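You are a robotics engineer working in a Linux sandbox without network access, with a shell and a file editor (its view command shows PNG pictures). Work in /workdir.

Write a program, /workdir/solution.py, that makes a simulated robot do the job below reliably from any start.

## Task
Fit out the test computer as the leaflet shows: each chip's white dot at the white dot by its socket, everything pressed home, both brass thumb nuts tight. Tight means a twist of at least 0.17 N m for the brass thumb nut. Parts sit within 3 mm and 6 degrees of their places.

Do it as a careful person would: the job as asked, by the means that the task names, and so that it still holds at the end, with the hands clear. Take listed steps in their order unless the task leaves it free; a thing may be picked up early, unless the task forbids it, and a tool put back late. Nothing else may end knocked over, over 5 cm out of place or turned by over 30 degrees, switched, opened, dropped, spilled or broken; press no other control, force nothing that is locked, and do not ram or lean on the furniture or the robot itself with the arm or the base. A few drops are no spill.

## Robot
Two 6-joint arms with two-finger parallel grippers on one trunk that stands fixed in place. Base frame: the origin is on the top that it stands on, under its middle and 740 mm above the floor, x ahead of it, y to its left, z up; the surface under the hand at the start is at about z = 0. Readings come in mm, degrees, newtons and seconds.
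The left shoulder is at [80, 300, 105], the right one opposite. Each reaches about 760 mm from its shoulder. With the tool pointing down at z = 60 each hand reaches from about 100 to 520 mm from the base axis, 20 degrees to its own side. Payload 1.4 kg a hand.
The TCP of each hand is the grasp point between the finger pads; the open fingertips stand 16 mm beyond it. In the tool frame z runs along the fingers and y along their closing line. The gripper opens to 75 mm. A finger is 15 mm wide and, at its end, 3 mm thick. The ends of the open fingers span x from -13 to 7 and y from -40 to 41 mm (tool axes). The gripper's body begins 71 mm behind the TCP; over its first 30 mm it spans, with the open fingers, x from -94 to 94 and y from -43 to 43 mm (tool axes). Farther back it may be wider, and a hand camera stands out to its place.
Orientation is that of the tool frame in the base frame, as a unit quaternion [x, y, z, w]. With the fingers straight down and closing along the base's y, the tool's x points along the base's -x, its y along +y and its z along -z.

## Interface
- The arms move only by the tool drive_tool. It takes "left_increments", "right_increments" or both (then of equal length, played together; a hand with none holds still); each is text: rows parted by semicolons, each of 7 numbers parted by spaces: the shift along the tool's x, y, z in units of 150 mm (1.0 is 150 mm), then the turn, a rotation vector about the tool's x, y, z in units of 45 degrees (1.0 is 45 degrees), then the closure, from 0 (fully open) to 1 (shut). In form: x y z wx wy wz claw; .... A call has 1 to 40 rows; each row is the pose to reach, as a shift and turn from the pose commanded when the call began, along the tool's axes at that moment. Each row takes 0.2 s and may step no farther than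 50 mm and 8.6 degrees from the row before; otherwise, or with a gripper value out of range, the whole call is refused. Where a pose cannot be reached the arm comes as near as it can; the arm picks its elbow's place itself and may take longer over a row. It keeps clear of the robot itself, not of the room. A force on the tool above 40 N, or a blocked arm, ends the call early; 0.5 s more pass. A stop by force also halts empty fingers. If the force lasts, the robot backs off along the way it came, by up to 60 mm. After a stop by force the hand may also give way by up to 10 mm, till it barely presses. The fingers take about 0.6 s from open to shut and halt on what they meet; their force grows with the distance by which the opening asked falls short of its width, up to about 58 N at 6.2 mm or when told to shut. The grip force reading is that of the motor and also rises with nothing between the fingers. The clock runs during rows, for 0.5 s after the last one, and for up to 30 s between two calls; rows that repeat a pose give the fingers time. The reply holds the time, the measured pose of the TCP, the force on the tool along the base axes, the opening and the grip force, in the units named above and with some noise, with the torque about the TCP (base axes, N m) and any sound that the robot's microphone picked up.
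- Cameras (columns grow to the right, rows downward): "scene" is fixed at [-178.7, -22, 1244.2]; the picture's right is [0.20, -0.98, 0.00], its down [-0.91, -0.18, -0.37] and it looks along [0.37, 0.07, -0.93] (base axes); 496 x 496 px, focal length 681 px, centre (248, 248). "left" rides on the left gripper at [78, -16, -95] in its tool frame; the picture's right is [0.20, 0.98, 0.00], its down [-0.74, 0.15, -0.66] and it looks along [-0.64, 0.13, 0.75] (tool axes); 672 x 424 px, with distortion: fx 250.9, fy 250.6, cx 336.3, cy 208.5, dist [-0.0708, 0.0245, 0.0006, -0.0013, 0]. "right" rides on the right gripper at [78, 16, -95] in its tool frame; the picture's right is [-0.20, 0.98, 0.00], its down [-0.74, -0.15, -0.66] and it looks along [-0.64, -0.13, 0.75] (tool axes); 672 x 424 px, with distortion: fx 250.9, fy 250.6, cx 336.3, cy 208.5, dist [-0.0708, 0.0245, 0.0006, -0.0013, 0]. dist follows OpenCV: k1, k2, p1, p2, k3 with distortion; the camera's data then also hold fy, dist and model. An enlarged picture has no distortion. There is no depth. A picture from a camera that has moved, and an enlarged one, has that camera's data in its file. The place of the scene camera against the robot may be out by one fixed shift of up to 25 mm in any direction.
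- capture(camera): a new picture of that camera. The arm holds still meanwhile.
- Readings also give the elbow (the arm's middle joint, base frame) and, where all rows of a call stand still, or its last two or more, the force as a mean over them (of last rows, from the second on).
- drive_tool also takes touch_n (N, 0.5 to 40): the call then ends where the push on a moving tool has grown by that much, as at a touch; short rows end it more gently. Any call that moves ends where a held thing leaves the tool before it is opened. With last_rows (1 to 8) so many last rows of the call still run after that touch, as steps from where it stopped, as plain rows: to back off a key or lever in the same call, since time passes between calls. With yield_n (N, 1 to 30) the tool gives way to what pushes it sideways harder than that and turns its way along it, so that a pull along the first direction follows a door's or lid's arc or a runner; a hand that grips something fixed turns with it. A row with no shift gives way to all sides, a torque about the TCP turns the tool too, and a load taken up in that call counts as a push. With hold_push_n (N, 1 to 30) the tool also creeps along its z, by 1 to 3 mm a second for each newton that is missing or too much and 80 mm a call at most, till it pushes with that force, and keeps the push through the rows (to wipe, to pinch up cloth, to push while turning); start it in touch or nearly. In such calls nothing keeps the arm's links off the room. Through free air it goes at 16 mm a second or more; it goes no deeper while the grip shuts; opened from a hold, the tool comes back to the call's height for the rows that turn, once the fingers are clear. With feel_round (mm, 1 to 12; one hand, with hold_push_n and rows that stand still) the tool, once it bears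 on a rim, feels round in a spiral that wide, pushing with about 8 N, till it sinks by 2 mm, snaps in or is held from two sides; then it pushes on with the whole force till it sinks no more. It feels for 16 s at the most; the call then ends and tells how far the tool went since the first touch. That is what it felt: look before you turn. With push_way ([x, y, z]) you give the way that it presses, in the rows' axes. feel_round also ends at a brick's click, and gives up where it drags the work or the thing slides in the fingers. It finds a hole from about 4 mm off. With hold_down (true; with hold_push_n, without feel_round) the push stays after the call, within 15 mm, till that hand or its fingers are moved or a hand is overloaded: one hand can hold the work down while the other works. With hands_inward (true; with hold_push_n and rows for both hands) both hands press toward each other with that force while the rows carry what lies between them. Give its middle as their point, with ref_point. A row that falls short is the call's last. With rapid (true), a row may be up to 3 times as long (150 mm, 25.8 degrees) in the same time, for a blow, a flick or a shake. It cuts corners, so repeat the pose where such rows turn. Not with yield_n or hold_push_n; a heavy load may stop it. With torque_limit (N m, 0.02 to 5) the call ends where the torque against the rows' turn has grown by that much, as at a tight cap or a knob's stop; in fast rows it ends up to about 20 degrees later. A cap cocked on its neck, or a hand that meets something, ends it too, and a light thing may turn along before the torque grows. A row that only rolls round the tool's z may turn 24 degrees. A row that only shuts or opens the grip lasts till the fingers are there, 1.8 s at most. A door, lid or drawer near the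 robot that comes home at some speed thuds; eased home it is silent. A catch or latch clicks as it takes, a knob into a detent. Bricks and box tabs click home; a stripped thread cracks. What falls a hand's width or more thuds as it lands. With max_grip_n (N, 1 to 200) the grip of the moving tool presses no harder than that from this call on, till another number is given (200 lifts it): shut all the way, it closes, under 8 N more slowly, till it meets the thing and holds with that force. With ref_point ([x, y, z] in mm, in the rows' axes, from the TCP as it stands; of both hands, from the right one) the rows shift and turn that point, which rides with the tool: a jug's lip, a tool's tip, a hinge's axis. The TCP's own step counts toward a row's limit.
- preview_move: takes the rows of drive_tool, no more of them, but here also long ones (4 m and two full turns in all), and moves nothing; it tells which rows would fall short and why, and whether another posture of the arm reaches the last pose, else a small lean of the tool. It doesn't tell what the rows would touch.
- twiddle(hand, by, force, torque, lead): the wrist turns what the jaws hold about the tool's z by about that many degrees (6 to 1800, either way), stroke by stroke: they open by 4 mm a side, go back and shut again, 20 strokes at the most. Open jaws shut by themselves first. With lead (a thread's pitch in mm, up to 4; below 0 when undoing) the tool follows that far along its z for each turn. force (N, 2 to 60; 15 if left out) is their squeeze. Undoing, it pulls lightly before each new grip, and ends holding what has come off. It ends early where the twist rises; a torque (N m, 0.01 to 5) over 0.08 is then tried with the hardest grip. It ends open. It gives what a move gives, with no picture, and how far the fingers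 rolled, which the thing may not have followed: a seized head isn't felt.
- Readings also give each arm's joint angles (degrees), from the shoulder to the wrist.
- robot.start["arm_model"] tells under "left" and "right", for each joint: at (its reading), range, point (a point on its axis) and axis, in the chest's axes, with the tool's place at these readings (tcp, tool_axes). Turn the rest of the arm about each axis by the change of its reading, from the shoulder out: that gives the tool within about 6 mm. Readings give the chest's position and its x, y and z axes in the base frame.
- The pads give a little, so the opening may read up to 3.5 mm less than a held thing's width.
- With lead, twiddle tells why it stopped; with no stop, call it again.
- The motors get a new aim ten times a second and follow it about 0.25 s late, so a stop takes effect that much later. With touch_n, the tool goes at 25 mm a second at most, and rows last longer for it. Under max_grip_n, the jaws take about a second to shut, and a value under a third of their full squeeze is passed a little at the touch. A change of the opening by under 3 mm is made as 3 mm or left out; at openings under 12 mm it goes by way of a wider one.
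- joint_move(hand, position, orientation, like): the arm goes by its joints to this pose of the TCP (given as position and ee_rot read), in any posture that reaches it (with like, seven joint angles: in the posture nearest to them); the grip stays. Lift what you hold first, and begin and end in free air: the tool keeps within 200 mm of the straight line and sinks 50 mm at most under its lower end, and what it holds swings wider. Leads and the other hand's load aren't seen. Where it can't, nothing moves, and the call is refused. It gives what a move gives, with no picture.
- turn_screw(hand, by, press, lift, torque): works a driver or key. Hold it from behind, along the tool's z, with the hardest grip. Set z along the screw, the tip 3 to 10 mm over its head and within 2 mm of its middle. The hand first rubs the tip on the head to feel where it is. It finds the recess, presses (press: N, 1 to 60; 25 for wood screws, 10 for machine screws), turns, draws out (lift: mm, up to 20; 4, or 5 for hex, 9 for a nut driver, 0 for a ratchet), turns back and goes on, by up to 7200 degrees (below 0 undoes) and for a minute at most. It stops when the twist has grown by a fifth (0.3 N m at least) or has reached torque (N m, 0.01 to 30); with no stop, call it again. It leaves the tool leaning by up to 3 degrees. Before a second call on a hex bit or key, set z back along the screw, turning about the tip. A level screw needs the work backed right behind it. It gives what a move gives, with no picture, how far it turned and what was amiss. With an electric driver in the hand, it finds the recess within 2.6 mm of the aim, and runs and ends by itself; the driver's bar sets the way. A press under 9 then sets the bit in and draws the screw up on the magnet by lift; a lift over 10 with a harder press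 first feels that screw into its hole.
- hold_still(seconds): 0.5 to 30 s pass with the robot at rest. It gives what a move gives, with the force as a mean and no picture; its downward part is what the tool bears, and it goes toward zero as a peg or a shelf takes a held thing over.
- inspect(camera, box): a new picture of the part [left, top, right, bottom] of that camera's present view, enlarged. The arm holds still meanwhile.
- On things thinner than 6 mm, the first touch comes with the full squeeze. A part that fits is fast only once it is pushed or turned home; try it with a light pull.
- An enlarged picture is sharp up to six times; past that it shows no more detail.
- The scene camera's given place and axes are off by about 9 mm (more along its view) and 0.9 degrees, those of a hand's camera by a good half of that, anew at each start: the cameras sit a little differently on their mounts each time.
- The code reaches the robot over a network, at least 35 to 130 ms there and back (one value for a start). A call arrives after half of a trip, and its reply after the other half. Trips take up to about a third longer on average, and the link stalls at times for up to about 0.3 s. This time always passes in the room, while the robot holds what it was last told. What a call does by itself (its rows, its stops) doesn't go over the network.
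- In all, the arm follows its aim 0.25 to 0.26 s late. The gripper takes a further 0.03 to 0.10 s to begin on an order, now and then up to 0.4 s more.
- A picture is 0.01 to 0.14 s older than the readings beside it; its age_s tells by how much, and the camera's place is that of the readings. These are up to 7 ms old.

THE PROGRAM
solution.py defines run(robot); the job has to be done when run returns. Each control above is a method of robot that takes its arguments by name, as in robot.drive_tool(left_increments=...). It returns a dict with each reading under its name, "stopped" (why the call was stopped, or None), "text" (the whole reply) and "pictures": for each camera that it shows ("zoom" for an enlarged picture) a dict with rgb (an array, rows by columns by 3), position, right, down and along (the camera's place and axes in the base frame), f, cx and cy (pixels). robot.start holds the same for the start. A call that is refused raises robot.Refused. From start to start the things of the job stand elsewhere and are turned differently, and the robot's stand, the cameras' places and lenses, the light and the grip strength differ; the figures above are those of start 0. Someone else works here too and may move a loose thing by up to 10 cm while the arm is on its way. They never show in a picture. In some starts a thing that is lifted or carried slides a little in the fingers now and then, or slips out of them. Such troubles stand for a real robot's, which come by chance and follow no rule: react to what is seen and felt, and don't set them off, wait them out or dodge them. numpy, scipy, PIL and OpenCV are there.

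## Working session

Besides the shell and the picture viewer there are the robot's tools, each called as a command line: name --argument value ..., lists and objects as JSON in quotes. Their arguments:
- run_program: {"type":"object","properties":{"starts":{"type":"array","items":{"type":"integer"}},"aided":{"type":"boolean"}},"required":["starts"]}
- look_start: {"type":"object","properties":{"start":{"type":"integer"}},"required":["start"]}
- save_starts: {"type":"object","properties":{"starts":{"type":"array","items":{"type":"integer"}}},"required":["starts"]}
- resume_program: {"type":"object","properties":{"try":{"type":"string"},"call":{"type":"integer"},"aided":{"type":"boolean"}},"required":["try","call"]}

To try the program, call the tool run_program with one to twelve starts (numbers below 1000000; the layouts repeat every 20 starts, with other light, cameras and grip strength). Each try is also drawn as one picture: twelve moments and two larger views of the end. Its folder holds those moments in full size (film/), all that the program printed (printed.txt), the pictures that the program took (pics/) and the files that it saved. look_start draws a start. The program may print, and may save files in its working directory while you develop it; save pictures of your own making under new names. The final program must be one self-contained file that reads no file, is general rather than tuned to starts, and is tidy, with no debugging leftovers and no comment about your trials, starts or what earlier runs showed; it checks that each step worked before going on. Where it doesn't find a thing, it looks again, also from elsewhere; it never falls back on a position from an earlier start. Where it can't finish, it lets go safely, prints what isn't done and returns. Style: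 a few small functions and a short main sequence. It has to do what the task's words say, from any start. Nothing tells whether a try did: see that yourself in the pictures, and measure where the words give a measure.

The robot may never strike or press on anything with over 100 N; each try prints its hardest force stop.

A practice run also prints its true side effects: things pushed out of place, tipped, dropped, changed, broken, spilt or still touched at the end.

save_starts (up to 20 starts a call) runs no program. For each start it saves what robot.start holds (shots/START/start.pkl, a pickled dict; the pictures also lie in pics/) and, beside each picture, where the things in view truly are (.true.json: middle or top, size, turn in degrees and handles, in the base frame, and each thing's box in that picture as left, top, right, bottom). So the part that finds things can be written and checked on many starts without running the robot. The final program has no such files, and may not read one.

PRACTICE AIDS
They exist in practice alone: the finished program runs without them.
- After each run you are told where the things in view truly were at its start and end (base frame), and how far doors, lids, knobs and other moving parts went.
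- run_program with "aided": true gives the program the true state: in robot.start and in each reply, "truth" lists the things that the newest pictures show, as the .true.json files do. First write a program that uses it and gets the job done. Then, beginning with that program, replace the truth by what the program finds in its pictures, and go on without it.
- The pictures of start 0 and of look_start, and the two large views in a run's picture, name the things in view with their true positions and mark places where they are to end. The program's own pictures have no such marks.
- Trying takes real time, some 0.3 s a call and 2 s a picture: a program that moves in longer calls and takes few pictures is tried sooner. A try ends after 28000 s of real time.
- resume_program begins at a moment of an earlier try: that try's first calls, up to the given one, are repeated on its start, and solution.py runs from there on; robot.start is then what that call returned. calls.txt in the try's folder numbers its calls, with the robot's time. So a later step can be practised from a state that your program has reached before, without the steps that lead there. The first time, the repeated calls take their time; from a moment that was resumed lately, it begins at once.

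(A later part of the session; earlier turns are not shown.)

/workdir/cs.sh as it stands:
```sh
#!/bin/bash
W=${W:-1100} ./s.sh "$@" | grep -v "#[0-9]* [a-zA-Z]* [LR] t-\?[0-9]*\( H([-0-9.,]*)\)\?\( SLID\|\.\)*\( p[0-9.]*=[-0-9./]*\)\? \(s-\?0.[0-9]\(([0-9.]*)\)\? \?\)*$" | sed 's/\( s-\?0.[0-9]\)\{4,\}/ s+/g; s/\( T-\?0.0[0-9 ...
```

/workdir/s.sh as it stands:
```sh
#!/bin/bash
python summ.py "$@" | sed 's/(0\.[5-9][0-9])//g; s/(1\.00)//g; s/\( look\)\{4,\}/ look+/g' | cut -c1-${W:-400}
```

run_program --starts '[42,45,48,52,53,57,58,59,50,47,55,64]' --aided true

```text
start 42: the program ran to its end; ended at 2108 s after 1018 calls; force stops 0; side effects: none; picture: runs/069_start42/film.png
truly, at the start (base frame, mm): card clamp bar middle [479.0, 227.0, 4.0], turned -16.0 degrees; processor chip middle [255.0, 386.0, 16.0], turned -83.0 degrees; video chip middle [340.0, 438.0, 16.0], turned 97.0 degrees; test rom chip middle [246.0, 459.0, 16.0], turned 97.0 degrees; test rom chip middle [292.0, 458.0, 16.0], turned -83.0 degrees; clock chip middle [300.0, 390.0, 18.0], turned -83.0 degrees; heat sink middle [81.0, 447.0, 6.0], turned 29.0 degrees; blade fuse middle [146.0, 128.0, 3.0], turned 146.0 degrees; blade fuse middle [358.0, 357.0, 3.0], turned 45.0 degrees; memory module middle [158.0, -41.0, 20.0], turned -96.0 degrees; memory module middle [186.0, -44.0, 20.0], turned -96.0 degrees; memory module middle [214.0, -47.0, 20.0], turned -96.0 degrees; memory module middle [242.0, -50.0, 20.0], turned -96.0 degrees; blue plug-in card middle [311.0, -57.0, 41.0], turned -96.0 degrees; yellow plug-in card middle [345.0, -61.0, 41.0], turned -96.0 degrees; red plug-in card middle [277.0, -54.0, 41.0], turned -96.0 degrees
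truly, at the end (base frame, mm): card clamp bar middle [361.0, 235.0, 90.0], turned -90.0 degrees; processor chip middle [277.0, 268.0, 20.0], turned -90.0 degrees; video chip middle [277.0, 196.0, 20.0], turned -90.0 degrees; test rom chip middle [277.0, 134.0, 20.0], turned -90.0 degrees; test rom chip middle [277.0, 83.0, 20.0], turned -90.0 degrees; clock chip middle [237.0, 272.0, 23.0], turned -90.0 degrees; heat sink middle [277.0, 196.0, 29.0], turned -90.0 degrees; blade fuse middle [239.0, 164.0, 27.0], turned -90.0 degrees; blade fuse middle [239.0, 206.0, 27.0], turned 90.0 degrees; memory module middle [328.0, 112.0, 29.0], turned -90.0 degrees; memory module middle [376.0, 112.0, 29.0], turned -90.0 degrees; memory module middle [352.0, 112.0, 29.0], turned -90.0 degrees; memory module middle [400.0, 112.0, 29.0], turned -90.0 degrees; blue plug-in card middle [334.0, 235.0, 52.0], turned -90.0 degrees; yellow plug-in card middle [360.0, 235.0, 52.0], turned -90.0 degrees; red plug-in card middle [386.0, 235.0, 52.0], turned -90.0 degrees
steps done 18
calls 1018 robot s 2108 real 1792 (in calls 1099) cpu 225

start 45: the program ran to its end; ended at 2433 s after 1125 calls; force stops 1, the hardest at 40 N; side effects: none; picture: runs/069_start45/film.png
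truly, at the start (base frame, mm): card clamp bar middle [464.0, 65.0, 4.0], turned -12.0 degrees; processor chip middle [233.0, 273.0, 16.0], turned -97.0 degrees; video chip middle [328.0, 302.0, 16.0], turned 83.0 degrees; test rom chip middle [243.0, 346.0, 16.0], turned 83.0 degrees; test rom chip middle [287.0, 334.0, 16.0], turned -97.0 degrees; clock chip middle [278.0, 266.0, 18.0], turned -97.0 degrees; heat sink middle [487.0, 285.0, 6.0], turned -128.0 degrees; blade fuse middle [489.0, 213.0, 3.0], turned 84.0 degrees; blade fuse middle [86.0, 84.0, 3.0], turned 151.0 degrees; memory module middle [269.0, -258.0, 20.0], turned -74.0 degrees; memory module middle [295.0, -251.0, 20.0], turned -74.0 degrees; memory module middle [322.0, -243.0, 20.0], turned -74.0 degrees; memory module middle [349.0, -235.0, 20.0], turned -74.0 degrees; blue plug-in card middle [416.0, -216.0, 41.0], turned -74.0 degrees; yellow plug-in card middle [449.0, -206.0, 41.0], turned -74.0 degrees; red plug-in card middle [384.0, -225.0, 41.0], turned -74.0 degrees
truly, at the end (base frame, mm): card clamp bar middle [362.0, 85.0, 90.0], turned 90.0 degrees; processor chip middle [277.0, 118.0, 20.0], turned -90.0 degrees; video chip middle [277.0, 46.0, 20.0], turned -90.0 degrees; test rom chip middle [277.0, -67.0, 20.0], turned -90.0 degrees; test rom chip middle [277.0, -16.0, 20.0], turned -90.0 degrees; clock chip middle [237.0, 122.0, 23.0], turned -90.0 degrees; heat sink middle [277.0, 46.0, 29.0], turned 90.0 degrees; blade fuse middle [239.0, 14.0, 27.0], turned 90.0 degrees; blade fuse middle [239.0, 56.0, 27.0], turned -90.0 degrees; memory module middle [328.0, -38.0, 29.0], turned -90.0 degrees; memory module middle [352.0, -37.0, 29.0], turned -90.0 degrees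; memory module middle [376.0, -37.0, 29.0], turned -90.0 degrees; memory module middle [400.0, -38.0, 29.0], turned -90.0 degrees; blue plug-in card middle [334.0, 85.0, 52.0], turned -90.0 degrees; yellow plug-in card middle [360.0, 85.0, 52.0], turned -90.0 degrees; red plug-in card middle [386.0, 85.0, 52.0], turned -90.0 degrees
steps done 18
calls 1125 robot s 2433 real 1998 (in calls 1261) cpu 258

start 48: the program ran to its end; ended at 2287 s after 1144 calls; force stops 0; side effects: none; picture: runs/069_start48/film.png
truly, at the start (base frame, mm): card clamp bar middle [472.0, 277.0, 4.0], turned 11.0 degrees; processor chip middle [240.0, 422.0, 16.0], turned -90.0 degrees; video chip middle [330.0, 463.0, 16.0], turned 90.0 degrees; test rom chip middle [240.0, 496.0, 16.0], turned 90.0 degrees; test rom chip middle [285.0, 489.0, 16.0], turned -90.0 degrees; clock chip middle [305.0, 407.0, 12.0], turned 106.0 degrees; heat sink middle [463.0, 471.0, 6.0], turned -91.0 degrees; blade fuse middle [328.0, 574.0, 3.0], turned -137.0 degrees; blade fuse middle [273.0, 568.0, 3.0], turned 95.0 degrees; memory module middle [218.0, -53.0, 20.0], turned -76.0 degrees; memory module middle [245.0, -46.0, 20.0], turned -76.0 degrees; memory module middle [272.0, -40.0, 20.0], turned -76.0 degrees; memory module middle [300.0, -33.0, 20.0], turned -76.0 degrees; blue plug-in card middle [367.0, -17.0, 41.0], turned -76.0 degrees; yellow plug-in card middle [400.0, -9.0, 41.0], turned -76.0 degrees; red plug-in card middle [334.0, -25.0, 41.0], turned -76.0 degrees
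truly, at the end (base frame, mm): card clamp bar middle [362.0, 285.0, 90.0], turned 90.0 degrees; processor chip middle [277.0, 318.0, 20.0], turned -90.0 degrees; test rom chip middle [277.0, 184.0, 20.0], turned -90.0 degrees; test rom chip middle [277.0, 133.0, 20.0], turned -90.0 degrees; clock chip middle [237.0, 322.0, 23.0], turned -90.0 degrees; heat sink middle [277.0, 246.0, 29.0], turned -90.0 degrees; blade fuse middle [239.0, 256.0, 27.0], turned 90.0 degrees; blade fuse middle [239.0, 214.0, 27.0], turned 90.0 degrees; memory module middle [400.0, 162.0, 29.0], turned -90.0 degrees; memory module middle [376.0, 162.0, 29.0], turned -90.0 degrees; memory module middle [352.0, 162.0, 29.0], turned -90.0 degrees; memory module middle [328.0, 162.0, 29.0], turned -90.0 degrees; blue plug-in card middle [334.0, 285.0, 52.0], turned -90.0 degrees; yellow plug-in card middle [360.0, 285.0, 52.0], turned -90.0 degrees; red plug-in card middle [386.0, 285.0, 52.0], turned -90.0 degrees; brass thumb nut middle [410.0, 285.0, 101.0], turned -83.0 degrees
steps done 18
calls 1144 robot s 2287 real 1941 (in calls 1200) cpu 248

start 52: the program ran to its end; ended at 2249 s after 1069 calls; force stops 1, the hardest at 40 N; side effects: none; picture: runs/069_start52/film.png
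truly, at the start (base frame, mm): card clamp bar middle [469.0, 103.0, 4.0], turned 22.0 degrees; processor chip middle [257.0, 223.0, 16.0], turned -89.0 degrees; video chip middle [346.0, 266.0, 16.0], turned 91.0 degrees; test rom chip middle [255.0, 297.0, 16.0], turned 91.0 degrees; test rom chip middle [300.0, 291.0, 16.0], turned -89.0 degrees; clock chip middle [302.0, 223.0, 18.0], turned -89.0 degrees; heat sink middle [365.0, 380.0, 6.0], turned -166.0 degrees; blade fuse middle [395.0, 259.0, 9.0], turned 137.0 degrees; blade fuse middle [296.0, 362.0, 3.0], turned 15.0 degrees; memory module middle [228.0, -255.0, 20.0], turned -83.0 degrees; memory module middle [256.0, -251.0, 20.0], turned -83.0 degrees; memory module middle [284.0, -248.0, 20.0], turned -83.0 degrees; memory module middle [311.0, -245.0, 20.0], turned -83.0 degrees; blue plug-in card middle [381.0, -236.0, 41.0], turned -83.0 degrees; yellow plug-in card middle [414.0, -232.0, 41.0], turned -83.0 degrees; red plug-in card middle [347.0, -240.0, 41.0], turned -83.0 degrees
truly, at the end (base frame, mm): card clamp bar middle [361.0, 86.0, 90.0], turned 90.0 degrees; processor chip middle [277.0, 118.0, 20.0], turned -90.0 degrees; video chip middle [277.0, 46.0, 20.0], turned -90.0 degrees; test rom chip middle [277.0, -67.0, 20.0], turned -90.0 degrees; test rom chip middle [277.0, -16.0, 20.0], turned -90.0 degrees; clock chip middle [237.0, 122.0, 23.0], turned -90.0 degrees; heat sink middle [277.0, 46.0, 29.0], turned 90.0 degrees; blade fuse middle [239.0, 14.0, 27.0], turned 90.0 degrees; blade fuse middle [239.0, 56.0, 27.0], turned 90.0 degrees; memory module middle [400.0, -37.0, 29.0], turned -90.0 degrees; memory module middle [376.0, -37.0, 29.0], turned -90.0 degrees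; memory module middle [328.0, -37.0, 29.0], turned -90.0 degrees; memory module middle [352.0, -37.0, 29.0], turned -90.0 degrees; blue plug-in card middle [334.0, 85.0, 52.0], turned -90.0 degrees; yellow plug-in card middle [360.0, 85.0, 52.0], turned -90.0 degrees; red plug-in card middle [386.0, 85.0, 52.0], turned -90.0 degrees
steps done 18
calls 1069 robot s 2249 real 1984 (in calls 1218) cpu 265

start 53: the program ran to its end; ended at 2254 s after 1061 calls; force stops 0; side effects: none; picture: runs/069_start53/film.png
truly, at the start (base frame, mm): card clamp bar middle [467.0, 111.0, 4.0], turned 20.0 degrees; processor chip middle [244.0, 211.0, 16.0], turned -86.0 degrees; video chip middle [331.0, 257.0, 16.0], turned 94.0 degrees; test rom chip middle [239.0, 284.0, 16.0], turned 94.0 degrees; test rom chip middle [285.0, 280.0, 16.0], turned -86.0 degrees; clock chip middle [289.0, 212.0, 18.0], turned -86.0 degrees; heat sink middle [474.0, 253.0, 6.0], turned -95.0 degrees; blade fuse middle [256.0, 391.0, 3.0], turned -31.0 degrees; blade fuse middle [164.0, 208.0, 3.0], turned -29.0 degrees; memory module middle [159.0, -190.0, 20.0], turned -86.0 degrees; memory module middle [187.0, -188.0, 20.0], turned -86.0 degrees; memory module middle [215.0, -186.0, 20.0], turned -86.0 degrees; memory module middle [242.0, -184.0, 20.0], turned -86.0 degrees; blue plug-in card middle [312.0, -179.0, 41.0], turned -86.0 degrees; yellow plug-in card middle [346.0, -177.0, 41.0], turned -86.0 degrees; red plug-in card middle [278.0, -181.0, 41.0], turned -86.0 degrees
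truly, at the end (base frame, mm): card clamp bar middle [361.0, 85.0, 90.0], turned 90.0 degrees; processor chip middle [277.0, 118.0, 20.0], turned -90.0 degrees; video chip middle [277.0, 46.0, 20.0], turned -89.0 degrees; test rom chip middle [277.0, -67.0, 20.0], turned -90.0 degrees; test rom chip middle [277.0, -16.0, 20.0], turned -89.0 degrees; clock chip middle [237.0, 122.0, 23.0], turned -90.0 degrees; heat sink middle [277.0, 46.0, 29.0], turned 90.0 degrees; blade fuse middle [239.0, 14.0, 27.0], turned -90.0 degrees; blade fuse middle [239.0, 56.0, 27.0], turned -90.0 degrees; memory module middle [328.0, -38.0, 29.0], turned -90.0 degrees; memory module middle [352.0, -37.0, 29.0], turned -90.0 degrees; memory module middle [376.0, -37.0, 29.0], turned -90.0 degrees; memory module middle [400.0, -37.0, 29.0], turned -90.0 degrees; blue plug-in card middle [334.0, 85.0, 52.0], turned -90.0 degrees; yellow plug-in card middle [360.0, 85.0, 52.0], turned -90.0 degrees; red plug-in card middle [386.0, 85.0, 52.0], turned -90.0 degrees
steps done 18
calls 1061 robot s 2254 real 1911 (in calls 1177) cpu 244

start 57: the program ran to its end; ended at 2125 s after 1039 calls; force stops 0; side effects: none; picture: runs/069_start57/film.png
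truly, at the start (base frame, mm): card clamp bar middle [451.0, 208.0, 4.0], turned 5.0 degrees; processor chip middle [197.0, 369.0, 16.0], turned -93.0 degrees; video chip middle [289.0, 404.0, 16.0], turned 87.0 degrees; test rom chip middle [201.0, 442.0, 16.0], turned 87.0 degrees; test rom chip middle [246.0, 433.0, 16.0], turned -93.0 degrees; clock chip middle [242.0, 365.0, 18.0], turned -93.0 degrees; heat sink middle [413.0, 514.0, 6.0], turned 10.0 degrees; blade fuse middle [418.0, 357.0, 3.0], turned -165.0 degrees; blade fuse middle [337.0, 498.0, 3.0], turned -59.0 degrees; memory module middle [165.0, -73.0, 20.0], turned -82.0 degrees; memory module middle [193.0, -69.0, 20.0], turned -82.0 degrees; memory module middle [221.0, -65.0, 20.0], turned -82.0 degrees; memory module middle [249.0, -61.0, 20.0], turned -82.0 degrees; blue plug-in card middle [318.0, -52.0, 41.0], turned -82.0 degrees; yellow plug-in card middle [351.0, -47.0, 41.0], turned -82.0 degrees; red plug-in card middle [284.0, -56.0, 41.0], turned -82.0 degrees
truly, at the end (base frame, mm): card clamp bar middle [362.0, 235.0, 90.0], turned 90.0 degrees; processor chip middle [277.0, 268.0, 20.0], turned -90.0 degrees; video chip middle [277.0, 196.0, 20.0], turned -90.0 degrees; test rom chip middle [277.0, 134.0, 20.0], turned -90.0 degrees; test rom chip middle [277.0, 83.0, 20.0], turned -90.0 degrees; clock chip middle [237.0, 272.0, 23.0], turned -90.0 degrees; heat sink middle [277.0, 196.0, 29.0], turned -90.0 degrees; blade fuse middle [239.0, 206.0, 27.0], turned 90.0 degrees; blade fuse middle [239.0, 164.0, 27.0], turned -90.0 degrees; memory module middle [328.0, 112.0, 29.0], turned -90.0 degrees; memory module middle [376.0, 112.0, 29.0], turned -90.0 degrees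; memory module middle [352.0, 112.0, 29.0], turned -90.0 degrees; memory module middle [400.0, 112.0, 29.0], turned -90.0 degrees; blue plug-in card middle [334.0, 235.0, 52.0], turned -90.0 degrees; yellow plug-in card middle [360.0, 235.0, 52.0], turned -90.0 degrees; red plug-in card middle [386.0, 235.0, 52.0], turned -90.0 degrees
steps done 18
calls 1039 robot s 2125 real 1809 (in calls 1108) cpu 227

start 58: the program ran to its end; ended at 2482 s after 1190 calls; force stops 0; side effects: none; picture: runs/069_start58/film.png
truly, at the start (base frame, mm): card clamp bar middle [469.0, 451.0, 4.0], turned -16.0 degrees; processor chip middle [240.0, 522.0, 16.0], turned -90.0 degrees; video chip middle [330.0, 563.0, 16.0], turned 90.0 degrees; test rom chip middle [240.0, 596.0, 16.0], turned 90.0 degrees; test rom chip middle [285.0, 589.0, 16.0], turned -90.0 degrees; clock chip middle [285.0, 521.0, 18.0], turned -90.0 degrees; heat sink middle [153.0, 441.0, 6.0], turned 42.0 degrees; blade fuse middle [461.0, 554.0, 3.0], turned -167.0 degrees; memory module middle [198.0, 71.0, 20.0], turned -87.0 degrees; memory module middle [226.0, 73.0, 20.0], turned -87.0 degrees; memory module middle [254.0, 74.0, 20.0], turned -87.0 degrees; memory module middle [282.0, 76.0, 20.0], turned -87.0 degrees; blue plug-in card middle [351.0, 79.0, 41.0], turned -87.0 degrees; yellow plug-in card middle [385.0, 81.0, 41.0], turned -87.0 degrees; red plug-in card middle [317.0, 77.0, 41.0], turned -87.0 degrees; brass thumb nut middle [470.0, 258.0, 7.0], turned -99.0 degrees
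truly, at the end (base frame, mm): card clamp bar middle [362.0, 385.0, 90.0], turned -90.0 degrees; processor chip middle [277.0, 418.0, 20.0], turned -90.0 degrees; video chip middle [277.0, 346.0, 20.0], turned -90.0 degrees; test rom chip middle [277.0, 284.0, 20.0], turned -90.0 degrees; test rom chip middle [277.0, 233.0, 20.0], turned -90.0 degrees; clock chip middle [237.0, 422.0, 23.0], turned -90.0 degrees; heat sink middle [277.0, 346.0, 29.0], turned -90.0 degrees; blade fuse middle [239.0, 356.0, 27.0], turned -90.0 degrees; blade fuse middle [239.0, 314.0, 27.0], turned 90.0 degrees; memory module middle [400.0, 262.0, 29.0], turned -90.0 degrees; memory module middle [376.0, 262.0, 29.0], turned -90.0 degrees; memory module middle [352.0, 262.0, 29.0], turned -90.0 degrees; memory module middle [328.0, 262.0, 29.0], turned -90.0 degrees; blue plug-in card middle [334.0, 385.0, 52.0], turned -90.0 degrees; yellow plug-in card middle [360.0, 385.0, 52.0], turned -90.0 degrees; red plug-in card middle [386.0, 385.0, 52.0], turned -90.0 degrees
steps done 18
calls 1190 robot s 2482 real 2212 (in calls 1440) cpu 277

start 59: the program ran to its end; ended at 2652 s after 1306 calls; force stops 0; side effects: none; picture: runs/069_start59/film.png
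truly, at the start (base frame, mm): card clamp bar middle [427.0, 225.0, 4.0], turned -14.0 degrees; processor chip middle [73.0, 457.0, 16.0], turned -88.0 degrees; video chip middle [162.0, 500.0, 16.0], turned 92.0 degrees; test rom chip middle [71.0, 531.0, 16.0], turned 92.0 degrees; test rom chip middle [116.0, 525.0, 16.0], turned -88.0 degrees; clock chip middle [118.0, 457.0, 18.0], turned -88.0 degrees; heat sink middle [304.0, 540.0, 6.0], turned -97.0 degrees; blade fuse middle [372.0, 481.0, 3.0], turned -97.0 degrees; blade fuse middle [110.0, 624.0, 3.0], turned -1.0 degrees; memory module middle [124.0, 62.0, 20.0], turned -100.0 degrees; memory module middle [152.0, 57.0, 20.0], turned -100.0 degrees; memory module middle [179.0, 52.0, 20.0], turned -100.0 degrees; memory module middle [207.0, 47.0, 20.0], turned -100.0 degrees; blue plug-in card middle [276.0, 36.0, 41.0], turned -100.0 degrees; yellow plug-in card middle [309.0, 30.0, 41.0], turned -100.0 degrees; red plug-in card middle [242.0, 41.0, 41.0], turned -100.0 degrees
truly, at the end (base frame, mm): card clamp bar middle [312.0, 335.0, 90.0], turned 90.0 degrees; processor chip middle [227.0, 368.0, 20.0], turned -90.0 degrees; video chip middle [227.0, 296.0, 20.0], turned -90.0 degrees; test rom chip middle [227.0, 234.0, 20.0], turned -90.0 degrees; test rom chip middle [227.0, 183.0, 20.0], turned -90.0 degrees; clock chip middle [187.0, 372.0, 23.0], turned -90.0 degrees; heat sink middle [227.0, 296.0, 29.0], turned 90.0 degrees; blade fuse middle [189.0, 306.0, 27.0], turned 90.0 degrees; blade fuse middle [189.0, 264.0, 27.0], turned -90.0 degrees; memory module middle [350.0, 212.0, 29.0], turned -90.0 degrees; memory module middle [326.0, 212.0, 29.0], turned -90.0 degrees;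 memory module middle [278.0, 212.0, 29.0], turned -90.0 degrees; memory module middle [302.0, 212.0, 29.0], turned -90.0 degrees; blue plug-in card middle [284.0, 335.0, 52.0], turned -90.0 degrees; yellow plug-in card middle [310.0, 335.0, 52.0], turned -90.0 degrees; red plug-in card middle [336.0, 335.0, 52.0], turned -90.0 degrees
steps done 18
calls 1306 robot s 2652 real 2363 (in calls 1562) cpu 303

start 50: the program ran to its end; ended at 2421 s after 1193 calls; force stops 0; side effects: none; picture: runs/069_start50/film.png
truly, at the start (base frame, mm): card clamp bar middle [467.0, 375.0, 4.0], turned 6.0 degrees; processor chip middle [123.0, 545.0, 16.0], turned -96.0 degrees; video chip middle [217.0, 575.0, 16.0], turned 84.0 degrees; test rom chip middle [131.0, 618.0, 16.0], turned 84.0 degrees; test rom chip middle [175.0, 606.0, 16.0], turned -96.0 degrees; clock chip middle [168.0, 539.0, 18.0], turned -96.0 degrees; heat sink middle [132.0, 379.0, 6.0], turned 172.0 degrees; blade fuse middle [134.0, 691.0, 3.0], turned -45.0 degrees; blade fuse middle [227.0, 492.0, 4.0], turned -166.0 degrees; memory module middle [181.0, 64.0, 20.0], turned -86.0 degrees; memory module middle [209.0, 66.0, 20.0], turned -86.0 degrees; memory module middle [237.0, 68.0, 20.0], turned -86.0 degrees; memory module middle [265.0, 71.0, 20.0], turned -86.0 degrees; blue plug-in card middle [334.0, 76.0, 41.0], turned -86.0 degrees; yellow plug-in card middle [368.0, 78.0, 41.0], turned -86.0 degrees; red plug-in card middle [301.0, 73.0, 41.0], turned -86.0 degrees
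truly, at the end (base frame, mm): card clamp bar middle [362.0, 385.0, 90.0], turned -90.0 degrees; processor chip middle [277.0, 418.0, 20.0], turned -90.0 degrees; video chip middle [277.0, 346.0, 20.0], turned -90.0 degrees; test rom chip middle [277.0, 233.0, 20.0], turned -90.0 degrees; test rom chip middle [277.0, 284.0, 20.0], turned -90.0 degrees; clock chip middle [237.0, 422.0, 23.0], turned -90.0 degrees; heat sink middle [277.0, 346.0, 29.0], turned -90.0 degrees; blade fuse middle [239.0, 314.0, 27.0], turned -90.0 degrees; blade fuse middle [239.0, 356.0, 27.0], turned 90.0 degrees; memory module middle [376.0, 262.0, 29.0], turned -90.0 degrees; blue plug-in card middle [334.0, 385.0, 52.0], turned -90.0 degrees; yellow plug-in card middle [360.0, 385.0, 52.0], turned -90.0 degrees; red plug-in card middle [386.0, 385.0, 52.0], turned -90.0 degrees; brass thumb nut middle [410.0, 385.0, 101.0], turned -48.0 degrees; brass thumb nut middle [312.0, 385.0, 101.0], turned 26.0 degrees; test computer board middle [315.0, 330.0, 51.0], turned -90.0 degrees
steps done 18
calls 1193 robot s 2421 real 2049 (in calls 1265) cpu 275

start 47: the program ran to its end; ended at 2405 s after 1137 calls; force stops 0; side effects: none; picture: runs/069_start47/film.png
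truly, at the start (base frame, mm): card clamp bar middle [471.0, 41.0, 4.0], turned -23.0 degrees; processor chip middle [243.0, 260.0, 16.0], turned -87.0 degrees; video chip middle [331.0, 305.0, 16.0], turned 93.0 degrees; test rom chip middle [240.0, 334.0, 16.0], turned 93.0 degrees; test rom chip middle [285.0, 329.0, 16.0], turned -87.0 degrees; clock chip middle [312.0, 244.0, 19.0], turned 154.0 degrees; heat sink middle [475.0, 259.0, 6.0], turned 94.0 degrees; blade fuse middle [180.0, 313.0, 3.0], turned -113.0 degrees; blade fuse middle [92.0, 89.0, 3.0], turned 68.0 degrees; memory module middle [202.0, -192.0, 20.0], turned -98.0 degrees; memory module middle [230.0, -195.0, 20.0], turned -98.0 degrees; memory module middle [257.0, -199.0, 20.0], turned -98.0 degrees; memory module middle [285.0, -203.0, 20.0], turned -98.0 degrees; blue plug-in card middle [354.0, -212.0, 41.0], turned -98.0 degrees; yellow plug-in card middle [388.0, -217.0, 41.0], turned -98.0 degrees; red plug-in card middle [321.0, -208.0, 41.0], turned -98.0 degrees
truly, at the end (base frame, mm): card clamp bar middle [360.0, 85.0, 90.0], turned 90.0 degrees; processor chip middle [277.0, 118.0, 20.0], turned -90.0 degrees; video chip middle [277.0, 46.0, 20.0], turned -90.0 degrees; test rom chip middle [277.0, -67.0, 20.0], turned -90.0 degrees; test rom chip middle [277.0, -16.0, 20.0], turned -90.0 degrees; clock chip middle [237.0, 122.0, 23.0], turned -90.0 degrees; heat sink middle [277.0, 46.0, 29.0], turned -90.0 degrees; blade fuse middle [239.0, 14.0, 27.0], turned -90.0 degrees; blade fuse middle [239.0, 56.0, 27.0], turned -90.0 degrees; memory module middle [328.0, -38.0, 29.0], turned -90.0 degrees; memory module middle [352.0, -38.0, 29.0], turned -90.0 degrees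; memory module middle [376.0, -38.0, 29.0], turned -90.0 degrees; memory module middle [400.0, -38.0, 29.0], turned -90.0 degrees; blue plug-in card middle [334.0, 85.0, 52.0], turned -90.0 degrees; yellow plug-in card middle [360.0, 85.0, 52.0], turned -90.0 degrees; red plug-in card middle [386.0, 85.0, 52.0], turned -90.0 degrees
steps done 18
calls 1137 robot s 2405 real 2080 (in calls 1338) cpu 254

start 55: the program ran to its end; ended at 3211 s after 1512 calls; force stops 0; side effects: none; picture: runs/069_start55/film.png
truly, at the start (base frame, mm): card clamp bar middle [151.0, 489.0, 4.0], turned -139.0 degrees; processor chip middle [245.0, 593.0, 16.0], turned -106.0 degrees; video chip middle [343.0, 607.0, 16.0], turned 74.0 degrees; test rom chip middle [265.0, 664.0, 16.0], turned 74.0 degrees; test rom chip middle [307.0, 645.0, 16.0], turned -106.0 degrees; clock chip middle [288.0, 580.0, 18.0], turned -106.0 degrees; heat sink middle [137.0, 336.0, 6.0], turned 92.0 degrees; blade fuse middle [474.0, 453.0, 3.0], turned 146.0 degrees; blade fuse middle [415.0, 595.0, 9.0], turned 28.0 degrees; memory module middle [108.0, 87.0, 20.0], turned -95.0 degrees; memory module middle [136.0, 85.0, 20.0], turned -95.0 degrees; memory module middle [163.0, 82.0, 20.0], turned -95.0 degrees; memory module middle [191.0, 80.0, 20.0], turned -95.0 degrees; blue plug-in card middle [261.0, 74.0, 41.0], turned -95.0 degrees; yellow plug-in card middle [295.0, 71.0, 41.0], turned -95.0 degrees; red plug-in card middle [227.0, 77.0, 41.0], turned -95.0 degrees
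truly, at the end (base frame, mm): card clamp bar middle [360.0, 385.0, 90.0], turned 90.0 degrees; processor chip middle [277.0, 418.0, 20.0], turned -90.0 degrees; video chip middle [277.0, 346.0, 20.0], turned -89.0 degrees; test rom chip middle [277.0, 284.0, 20.0], turned -90.0 degrees; clock chip middle [237.0, 422.0, 23.0], turned -90.0 degrees; heat sink middle [277.0, 346.0, 29.0], turned -90.0 degrees; blade fuse middle [239.0, 314.0, 27.0], turned -90.0 degrees; blade fuse middle [239.0, 356.0, 27.0], turned -90.0 degrees; blue plug-in card middle [334.0, 385.0, 52.0], turned -90.0 degrees; yellow plug-in card middle [360.0, 385.0, 52.0], turned -90.0 degrees; red plug-in card middle [386.0, 385.0, 52.0], turned -90.0 degrees; brass thumb nut middle [410.0, 385.0, 101.0], turned -177.0 degrees; brass thumb nut middle [312.0, 385.0, 101.0], turned -55.0 degrees; test computer board middle [315.0, 330.0, 51.0], turned -90.0 degrees; arcade stick case middle [295.0, -400.0, 29.0], turned -90.0 degrees; lever unit middle [440.0, -295.0, 41.0], turned -82.0 degrees
steps done 18
calls 1512 robot s 3211 real 2766 (in calls 1930) cpu 363

start 64: the program ran to its end; ended at 2407 s after 1174 calls; force stops 0; side effects: none; picture: runs/069_start64/film.png
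truly, at the start (base frame, mm): card clamp bar middle [463.0, 92.0, 4.0], turned 8.0 degrees; processor chip middle [235.0, 256.0, 16.0], turned -101.0 degrees; video chip middle [331.0, 280.0, 16.0], turned 79.0 degrees; test rom chip middle [249.0, 329.0, 16.0], turned 79.0 degrees; test rom chip middle [292.0, 314.0, 16.0], turned -101.0 degrees; clock chip middle [279.0, 247.0, 18.0], turned -101.0 degrees; heat sink middle [532.0, 330.0, 6.0], turned -73.0 degrees; blade fuse middle [467.0, 247.0, 3.0], turned 121.0 degrees; blade fuse middle [155.0, 254.0, 3.0], turned -51.0 degrees; memory module middle [189.0, -211.0, 20.0], turned -85.0 degrees; memory module middle [217.0, -209.0, 20.0], turned -85.0 degrees; memory module middle [245.0, -207.0, 20.0], turned -85.0 degrees; memory module middle [273.0, -204.0, 20.0], turned -85.0 degrees; blue plug-in card middle [342.0, -199.0, 41.0], turned -85.0 degrees; yellow plug-in card middle [376.0, -196.0, 41.0], turned -85.0 degrees; red plug-in card middle [308.0, -201.0, 41.0], turned -85.0 degrees
truly, at the end (base frame, mm): card clamp bar middle [361.0, 85.0, 90.0], turned 90.0 degrees; processor chip middle [277.0, 118.0, 20.0], turned -90.0 degrees; video chip middle [277.0, 46.0, 20.0], turned -90.0 degrees; test rom chip middle [277.0, -16.0, 20.0], turned -90.0 degrees; test rom chip middle [277.0, -67.0, 20.0], turned -90.0 degrees; clock chip middle [237.0, 122.0, 22.0], turned -89.0 degrees; heat sink middle [277.0, 46.0, 29.0], turned -90.0 degrees; blade fuse middle [239.0, 56.0, 27.0], turned 90.0 degrees; memory module middle [328.0, -38.0, 29.0], turned -90.0 degrees; memory module middle [352.0, -38.0, 29.0], turned -90.0 degrees; memory module middle [376.0, -38.0, 29.0], turned -90.0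 degrees; memory module middle [400.0, -38.0, 29.0], turned -90.0 degrees; blue plug-in card middle [334.0, 85.0, 52.0], turned -90.0 degrees; yellow plug-in card middle [360.0, 85.0, 52.0], turned -90.0 degrees; red plug-in card middle [386.0, 85.0, 52.0], turned -90.0 degrees; brass thumb nut middle [410.0, 85.0, 101.0], turned 2.0 degrees
steps done 18
calls 1174 robot s 2407 real 2104 (in calls 1351) cpu 260
```

```bash
cd /workdir; W=700 ./cs.sh '069_*' | cut -c1-700 | head -120
```

```text
== 069_start42
288 #5 fuse L t-0 H(-1.2,-3.0,7.2) stood-75 H(0.9,-2.1,5.3) stood-20 H(1.1,-0.7,2.5) stood-3 H(0.3,0.0,2.6)... p20=0.3/5.3 <None@364> s-0.1
366 #6 fuse L t-0 D(0.8,1.2) H(0.4,-0.7,-2.3) stood-89 H(-1.6,-2.3,-8.0) stood-37 H(-1.3,0.3,-4.6) stood-5 H(-0.1,0.0,-0.2).. p20=0.3/5.9 s-0.2
438 #7 heat L t-0 D(-0.9,-0.4).. s-0.6
468 #8 memor L t-0 !!@479 Lost('the memory module is not where it was') look L t-0 H(0.3,-0.5,-0.1)... p22=0.7/4.5 s0.2
775 #16 thumb L t-10 D(-0.1,0.1) H(-0.7,1.1,-0.9)... p-4=5.3 strokeleft..29 s6.0 s5.5 s5.0 s4.5 s3.8 s3.5 s2.6 s1.8 s1.5 s0.9 s0.6 T0.18 T0.46 s0.4 T0.24
892 #17 thumb L t-15 D(-0.5,-0.4) H(-1.1,0.9,-0.9)... p-4=5.4 strokeleft..29 s5.9 s5.4 s4.7 s4.2 s3.7 s3.0 s2.4 s1.8 s1.3 s0.6 T0+ T0.42 s0.0 T0.32
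== 069_start45
263 #5 fuse L t-15 D(0.8,1.6) D(0.2,0.4) H(-0.7,0.1,-0.3) stood-92 H(-1.6,-0.8,-8.5) stood-41 H(-0.6,0.0,-1.5) stood-2 H(0.1,-0.0,0.8).. p20=0.6/5.3 s0.4
344 #6 fuse L(relay) t-30 D(-2.7,-2.1) D(-0.2,-0.9) R t-0 D(1.4,0.8) H(0.0,-0.3,-2.0) stood-89 H(-2.8,-1.3,-11.9) stood-41 !!@398 Trouble('there is no room to stand the fuse up') look look L t-0 D(2.5,1.5) D(-0.0,0.3) H(-0.1,-0.2,4.2) stood-81 H(0.7,-1.6,5.0) stood-26 H(1.0,-0.3,3.0) stood-3 H(0.1,0.0,0.9).. p20=-0.0/5.9 s-0.0
493 #7 heat L t-10 D(-2.0,-0.0)... s-0.5
723 #13 yello R t-30 H(-0.6,5.4,-0.4).... <stopped in row 32 (right hand)@755> p26=1.6/6.2 s-0.0
840 #16 thumb L t-38 D(-1.0,-0.3) H(-2.5,3.4,-2.9)... p-4=5.8 strokeleft..17 s6.3 s5.9 s5.5 s5.2 s4.9 s4.5 s4.2 s3.8 s3.5 s3.1 s2.8 s2.5 s2.2 s1.8 s1.5 s1.1 s0.9 s0.5 T0+ T0.27 s0.3 T0.37
1007 #17 thumb R t-30 D(0.0,0.6) H(-1.5,1.6,-0.7)... p-4=5.9 strokeleft..29 s6.2 s5.5 s5.0 s4.4 s3.9 s3.2 s2.7 s2.2 s1.7 s0.9 s0.3 T0.36 s0.3 T0.37
== 069_start47
297 #5 fuse R t-0 D(2.0,1.1) H(0.9,-0.4,4.7) stood-91 H(0.3,-1.0,2.1) stood-33 H(0.1,-0.0,-0.8) stood1 H(0.2,0.1,1.4)... p20=0.1/5.3 s-0.0
377 #6 fuse L(relay) t-0 D(1.0,2.0) D(-0.1,0.3) L t-0 D(1.8,1.6) D(-0.0,0.0) H(-0.7,-0.4,-1.6) stood-88 H(-1.8,-1.1,-8.6) stood-37 H(-0.5,0.1,-2.9) stood-3 H(1.6,-0.4,10.0)? SLID... p20=-1.7/6.1 s-0.1
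478 #7 heat L t-0 D(-1.4,-0.9)... s-0.7
667 #12 red R t-38 H(1.1,0.6,-0.6).. <stopped in row 7 (right hand):@695> p26=-0.4/7.0 s0.1
845 #16 thumb R t-38 D(-0.1,1.1) H(-1.8,2.2,-0.9)... p-4=6.1 strokeleft..21 s5.6 s5.2 s5.0 s4.4 s4.0 s3.6 s3.3 s2.8 s2.4 s2.0 s1.6 s1.1 s0.7 T0+ T0.10 T0+ s0.3 T0+ T0.10 s-0.1 T0.20 T0.43 s-0.0 T0.26
1010 #17 thumb R t-30 D(-0.3,0.9) H(-3.1,2.6,-1.3).... p-4=6.0 strokeleft..29 s5.7 s4.9 s4.4 s3.9 s3.3 s2.8 s2.1 s1.7 s0.9 s0.3 T0+ T0.10 T0.25 s-0.2 T0.34
== 069_start48
270 #5 fuse L(relay) t-38 D(1.2,1.4) D(0.6,-0.0) L t-0 D(2.1,1.6) D(0.0,1.7) D(0.2,0.5) H(-0.8,-0.0,5.3) stood-93 H(-0.2,-0.9,1.4) stood-34 H(1.2,-0.1,1.9) stood-2 H(0.3,-0.2,1.7)... p20=-0.2/5.4 s-0.1 L t-0 H(-0.2,-0.4,-0.1)... p20=-0.2/5.5 s0.1
418 #6 fuse L(relay) t-30 D(1.8,3.3) D(0.1,0.7) !!@433 Lost('the fuse is not where it was') look look L(relay) t-30 D(1.9,3.0) D(-0.2,-0.1) L t-0 D(1.9,3.2) D(-0.0,0.6) H(0.4,-0.4,4.6) stood-82 H(0.2,-1.2,3.6) stood-26 H(1.5,-0.4,5.7) stood-6 H(-0.3,0.2,-1.6).... p20=-0.3/5.2 s0.0
560 #7 heat L t-0 D(-2.6,-3.8) D(0.0,-0.6).. s-0.5
891 #16 thumb L t-10 D(-0.5,-0.1) H(-0.8,0.5,-0.7).... p-4=4.8 strokeleft..25 s6.0 s5.6 s5.0 s4.7 s4.1 s3.7 s3.1 s2.7 s2.2 s1.6 s1.0 s0.6 T0+ T0.23 T0.40 s0.3 T0.34
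1025 #17 thumb L t-0 D(-0.5,-1.3) H(0.1,0.9,-0.2).. p-4=5.8 strokeleft..29 s5.9 s5.2 s4.6 s4.0 s3.4 s2.9 s2.3 s1.8 s1.2 s0.7 T0+ T0.28 s0.1 T0.33
== 069_start50
295 #5 fuse L(DRAG) t10 look look L(relay) t-10 D(1.8,2.1) D(0.1,-0.1) L t-0 D(1.6,0.9) H(-1.0,-0.5,4.5) stood-92 H(0.2,-0.9,4.4) stood-37 H(0.9,-0.5,0.9) stood-1 H(0.0,0.2,-0.2).... p20=-0.3/5.7 s0.3 L t-0 H(-0.7,-0.1,0.2) SLID... p20=0.1/5.2 s0.2
457 #6 fuse L(relay) t-38 !!@460 Lost('the fuse is not where it was') look look look L(DRAG) t0 look look look L(relay) t-30 D(1.8,3.0) D(0.5,-0.2) L t-0 D(1.1,0.8) H(-0.1,0.1,0.5) stood-86 H(0.1,-0.5,-0.1) stood-26 H(-0.8,-1.7,-5.4)... p20=1.1/5.9 s0.1
577 #7 heat L(relay) t15 D(0.5,1.9) L t-0 D(-1.5,3.4) D(0.0,0.6).. s-0.6
865 #14 blue L t-0 H(0.2,0.3,-0.4)... p26=3.5/5.8 p26=3.5/5.4 s-0.4
942 #16 thumb L t-10 D(-1.1,0.1) H(-0.4,0.4,-0.6).... p-4=5.7 strokeleft..29 s5.7 s5.2 s4.8 s4.4 s3.6 s3.0 s2.4 s1.8 s1.2 s0.6 T0+ T0.23 T0.49 s0.1 T0.09 T0.30
1068 #17 thumb L t-0 D(-0.5,-1.1) H(-0.7,0.5,-0.1)... p-4=6.0 strokeleft..29 s5.7 s5.1 s4.6 s4.0 s3.4 s2.8 s2.2 s1.7 s1.1 s0.4 T0+ T0.18 T0.48 s-0.1 T0.17 T0.34
== 069_start52
273 #5 fuse L t15 D(1.2,0.2) H(0.1,0.6,0.3) stood-52 H(1.3,-1.1,9.0) stood-9 H(-0.0,0.0,-0.0)... p20=0.6/5.1 s0.7
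330 #6 fuse L(relay) t-38 L t10 D(2.3,1.0) H(-0.4,-0.1,2.6) stood-80 H(0.3,-0.4,4.8) stood-25 H(0.1,-0.2,0.2).. p20=0.5/5.6 s0.3
401 #7 heat L(relay) t-30 D(-0.3,0.1) L t-0 D(-0.8,0.4)... s-0.6
450 #8 memor R t-10 !!@460 Lost('the memory module is not where it was') look R t-10 H(0.5,-1.7,0.3).. p22=1.8/4.6 s0.9
501 #9 memor R t-0 !!@510 Lost('the memory module is not where it was') look look R t-10 H(-0.1,-0.9,-0.4)... p22=1.0/5.3 s0.0
666 #13 yello R t-30 H(0.3,3.9,0.3). SLID.. <stopped in row 31 (right hand)@696> <stopped in row 1 (right hand):@699> p26=0.2/7.4 s-1.5
786 #16 thumb R t-38 D(0.1,0.9) H(-1.6,2.0,-0.8).... p-4=6.0 strokeleft..21 s5.5 s5.0 s4.8 s4.3 s3.8 s3.3 s2.9 s2.5 s2.2 s1.9 s1.2 s0.8 s0.5 T0+ s0.1 T0+ T0.27 s-0.1 T0.21 T0.38
948 #17 thumb R t-30 D(-0.9,-0.4) H(-1.3,1.4,-0.4)... p-4=5.8 strokeleft..29 s5.9 s5.4 s5.1 s4.5 s3.9 s3.5 s2.9 s2.2 s1.6 s1.0 s0.2 T0.27 s0.5 T0.30
== 069_start53
273 #5 fuse L t-0 D(0.6,-0.2) H(0.2,-0.6,-1.4) stood-109 H(1.1,-8.5,-12.7) stood-61 H(-6.0,6.3,-7.1) stood-8 H(0.4,-0.2,2.5).. p20=-0.0/5.6 s-0.1
355 #6 fuse L(relay) t-38 D(0.2,1.1) L t-0 D(-1.2,-1.1) H(-0.4,0.0,-0.3) stood-88 H(-0.1,-0.7,-1.7) stood-29 H(-3.7,-0.5,-13.3) stood-13 H(0.1,0.1,0.6).. p20=0.9/5.5 s-0.1
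445 #7 heat L t-0 D(-0.3,0.7).. s-0.6
794 #16 thumb L t-38 D(-1.2,-0.0) H(-2.2,2.0,-3.2)... p-4=6.0 strokeleft..21 s6.0 s5.6 s5.1 s4.8 s4.2 s3.9 s3.5 s2.9 s2.5 s2.1 s1.7 s1.4 s0.9 s0.4 T0+ T0.20 T0.32 s0.1 T0.59
936 #17 thumb R t-30 D(0.1,1.4) H(-1.2,1.5,0.5)... p-4=5.9 strokeleft..29 s6.4 s5.6 s5.0 s4.5 s3.9 s3.3 s2.8 s2.2 s1.8 s1.0 s0.4 T0.16 T0.46 s0.4 T0.18 T0.49
== 069_start55
266 #5 fuse L t-0 H(-1.0,-0.9,0.2) stood-77 H(-1.0,-7.7,-15.2) stood-32 H(-13.4,-5.7,-46.5) stood-46 H(0.3,-1.0,-3.6) stood-4 H(0.0,-0.3,-0.7)... p20=0.1/5.1 s0.3 L t-0 H(-0.3,0.2,-1.1)... p20=-0.2/5.3 s0.2
398 #6 fuse L(relay) t-15 D(0.1,0.9) L t-0 D(2.0,1.7) D(-0.0,0.7) H(-1.6,2.0,-3.2) stood-81 H(-0.3,-0.2,-0.7) stood-21 H(2.2,-3.2,-0.4)... p20=0.1/5.6 s0.1
477 #7 heat L(DRAG) t15 look look L(relay) t30 D(0.6,0.5) L t-0 D(-1.0,0.9).. s-0.5
765 #14 blue L t-0 H(2.4,1.7,0.1)... p26=7.1/-0.1 H(-2.8,0.3,-0.6). SLID.... p30=9.6/0.3 H(2.3,0.0,1.4)... SLID.. p30=11.2/0.3 H(-0.3,0.3,-0.2)... p30=10.6/0.2 H(-0.0,0.2,-0.0)... p30=10.5/0.0 H(-0.0,0.3,-0.1).. p30=9.8/0.3 H(-0.2,0.1,-0.2)... p30=10.2/0.3 H(-0.6,-0.1,-0.3)... p30=10.2/0.2 !!@937 Trouble('the blue card does not go in') H(-0.0,0.1,0.1)... p26=10.0/-0.1 H(0.7,0.5,0.4)... p30=8.9/0.1 H(-0.6,-0.2,-0.6)... p30=9.7/-0.3 H(-0.1,-0.4,-0.2)... p30=9.8/-0.2 H(-0.1,0.1,0.0)... p30=9.9/0.2 H(-0.0,0.0,0.1) SLID... p30=9.8/0.9 H(-0.7,-0.1,-1.0)... p30=9.6/-0.0 H(0.3,0.7,-0.3) SLID... p30=11.7/0.3 !!@1088 Trouble('the blue card does not go in') H(-0.4,1.7,-0.4).. p26=9.8/0.3 H(-1.0,0.1,-0.
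1271 #16 thumb L t-10 D(0.1,1.0) H(-0.6,0.7,-0.8).. p-4=5.0 strokeleft..29 s6.4 s5.9 s5.2 s4.7 s4.0 s3.5 s2.6 s2.2 s1.7 s0.9 s0.4 T0.20 T0.27 s0.3 T0.23 T0.45
1385 #17 thumb L t-0 D(-0.5,-0.9) H(-0.5,0.2,0.4).. p-4=5.7 strokeleft..29 s5.8 s5.3 s4.6 s4.0 s3.4 s2.9 s2.4 s1.7 s1.1 s0.5 T0+ T0.12 s0.1 T0.28 s-0.1 T0.33
== 069_start57
198 #3 ROM L(relay) t-0 L t-0..... s0.0
292 #5 fuse L t-0 D(1.0,1.4) D(0.2,1.1) H(-0.6,-0.1,4.0) stood-71 H(0.5,-1.3,4.1) stood-15 H(3.9,-1.7,15.7) stood-16 H(1.6,-0.9,5.5) stood-6 H(-0.2,-0.1,-2.0).. p20=0.4/5.5 s0.2
388 #6 fuse L t-10 D(1.1,1.8) D(0.1,0.3) H(-0.3,0.1,-0.7) stood-78 H(-2.7,-1.6,-12.5) stood-30 H(-0.1,-0.1,-0.2)... p20=0.6/5.8 s0.1
447 #7 heat L t-0 D(-2.1,-2.9) D(-0.1,0.1).. s-0.5
485 #8 memor L t-0 !!@496 Lost('the memory module is not where it was') look L t-0 H(0.5,-0.8,-0.1)... p22=1.2/4.8 s0.2
798 #16 thumb L t-10 D(0.0,0.8) H(-0.7,0.8,-0.8)... p-4=5.8 strokeleft..29 s6.0 s5.5 s5.0 s4.3 s3.8 s3.2 s2.6 s2.0 s1.5 s0.8 s0.3 T0.25 s0.3 T0.10 T0.36
916 #17 thumb L t-30 D(-0.7,-0.4) H(-1.5,1.6,-1.7).... p-4=5.9 strokeleft..29 s6.0 s5.2 s4.7 s3.9 s3.5 s2.9 s2.3 s1.6 s1.0 s0.3 T0+ T0.26 s-0.1 T0.25
== 069_start58
272 #5 fuse L t-0 D(1.4,0.5) H(0.1,-0.2,1.5) stood-76 H(-0.6,-0.1,-2.8) stood-19 H(0.6,0.1,1.7)... SLID p20=-1.6/5.4 s0.5 L t-0 H(-0.5,-0.2,0.3). SLID.. p20=-0.3/5.0 s-0.1
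366 #6 fuse L(relay) t-38 D(2.2,4.0) D(0.4,0.3) L t-0 D(3.3,2.7) D(0.7,0.4) H(-0.7,-0.1,5.2) stood-102 H(2.6,-3.5,11.7) stood-54 H(4.9,-0.6,15.1) stood-15 H(4.0,0.8,12.6) stood-13 H(3.5,0.6,12.0) stood-12 H(0.2,-0.2,0.1)... p20=-0.4/5.5 s0.4
501 #7 heat L t10 D(0.0,0.2)... s-0.4
748 #14 blue L t-0 H(-0.1,-0.4,-0.6)... p26=9.3/0.2 H(0.1,-0.1,0.1)... p30=9.1/0.2 H(-0.5,-0.7,-0.0).. p30=9.9/0.0 H(0.2,-0.1,0.2)...... p30=9.9/0.1 H(0.1,0.1,-0.1).. p30=9.7/0.1 H(-0.7,-0.4,-0.3)... SLID p30=4.8/5.7 p30=4.8/5.2 H(0.9,0.2,1.2).. p30=3.9/6.4 p30=3.9/6.2 H(-0.3,1.0,-0.1).. SLID p30=3.0/6.3 s-0.4
960 #16 thumb L t-0 D(-0.5,-0.5) H(0.1,0.3,0.5)... p-4=6.4 strokeleft..29 s6.4 s6.0 s5.3 s5.2 s3.9 s3.6 s3.1 s2.5 s1.4 s0.9 s0.5 T0.19 T0.19 T0.31 s0.3 T0.47
1078 #17 thumb L t-0 D(0.2,0.6) H(0.1,0.9,-0.3).. p-4=5.1 strokeleft..29 s6.0 s6.0 s5.3 s4.5 s3.9 s3.5 s2.9 s1.9 s1.9 s0.8 s-0.1 T0.15 T0.22 T0.41 s-0.0 T0.35
== 069_start59
263 #5 fuse L t-0 D(0.8,0.7) H(-0.6,-0.2,-0.8) stood-68 H(0.2,-0.3,-2.9) stood-11 H(0.3,0.1,1.0).. SLID p20=-1.2/5.6 s0.3 L t-0 H(0.0,-0.2,4.6). SLID.. p20=-0.4/5.6 s0.2
355 #6 fuse L(relay) t-30 D(2.7,4.4) D(0.3,1.6) D(-0.1,0.2) L t-0 D(0.8,0.9) H(-0.1,-0.2,-1.2) stood-68 H(-0.6,-0.7,-2.2) stood-10 H(-0.3,0.1,-0.7).. p20=-0.0/5.8 s0.2
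435 #7 heat L t-0 D(-0.8,0.3).. s-0.3
551 #10 memor L t-0 !!@560 Lost('the memory module is not where it was') look+ L t-10 H(0.4,-0.5,-0.6)...... p22=0.6/4.4 s0.4
739 #14 blue L t-0 H(0.6,0.7,0.1). SLID... p26=10.6/-0.1 H(2.9,1.6,2.7) SLID... p30=11.7/0.1 H(1.5,2.4,1.1). SLID..... p30=12.7/1.8 H(-0.0,4.3,-0.9) SLID....... !!@870 Trouble("the blue card can't be lined up") H(-0.2,4.4,1.0)... p26=8.9/0.3 H(0.9,0.0,0.6). SLID.. p30=13.0/0.2 H(0.9,3.9,0.7). SLID.. p30=12.6/-0.1 H(0.8,2.8,0.4). SLID..... p30=5.4/5.3 p30=5.2/5.2 H(-0.1,3.4,-0.0). SLID.. p30=11.7/-0.2 H(-0.1,1.0,-0.1)... p30=3.0/5.6 s0.4
1050 #16 thumb L t-0 !!@1055 Lost('the thumb nut is not where it was') look look look L t-20 D(0.1,0.6) H(-1.3,0.6,-0.0)... p-4=6.3 strokeleft..29 s6.8 s5.9 s5.5 s4.5 s4.2 s3.6 s2.7 s1.9 s1.7 s1.0 s0.2 T0.24 s0.3 T0.38
1178 #17 thumb L t-0 D(-0.4,0.5) H(-0.2,0.5,0.2)... p-4=5.8 strokeleft..29 s5.8 s5.2 s4.7 s4.1 s3.5 s2.9 s2.3 s1.7 s1.3 s0.5 T0+ T0.19 s-0.0 T0.40 s-0.1 T0.32
== 069_start64
286 #5 fuse L(relay) t-10 D(-0.2,-0.2) L t-0 D(0.3,1.0) H(-0.9,-0.2,4.8) stood-72 H(0.2,-1.0,4.8) stood-17 H(1.2,-1.0,1.5) stood-1 H(0.6,-0.3,3.6) SLID.. p20=6.9/0.3 H(0.5,-0.6,2.3).. p24=0.3/5.9 s0.0
397 #6 fuse L(relay) t15 D(0.7,0.6) L t-0 D(0.2,-0.2) H(-0.8,-0.2,-1.3) stood-89 H(-0.3,-1.4,-2.6) stood-31 H(-0.8,-0.1,-3.6) stood-4 H(1.4,-2.2,-1.8)... p20=2.8/5.1 s0.1
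488 #7 heat L(relay) t-30 D(0.5,0.1) L t-0 D(-0.8,-3.3) D(0.1,1.2).... s-0.9
880 #16 thumb L t-38 !!@885 Lost('the thumb nut is not where it was') look look L t-30 D(-1.4,-0.3) H(-1.7,1.9,-1.9)... p-4=6.0 strokeleft..25 s5.5 s5.2 s4.6 s4.2 s3.6 s3.1 s2.7 s2.2 s1.7 s1.2 s0.7 T0+ s0.2 T0+ T0.25 s-0.2 T0.41
1034 #17 thumb R t-30 D(-0.9,-0.6) H(-2.5,2.0,-2.0)...... p-4=5.4 strokeleft..29 s5.4 s5.1 s4.5 s3.9 s3.4 s2.8 s2.3 s1.6 s0.9 s0.5 T0+ T0.21 T0.32 s-0.2 T0.25
```

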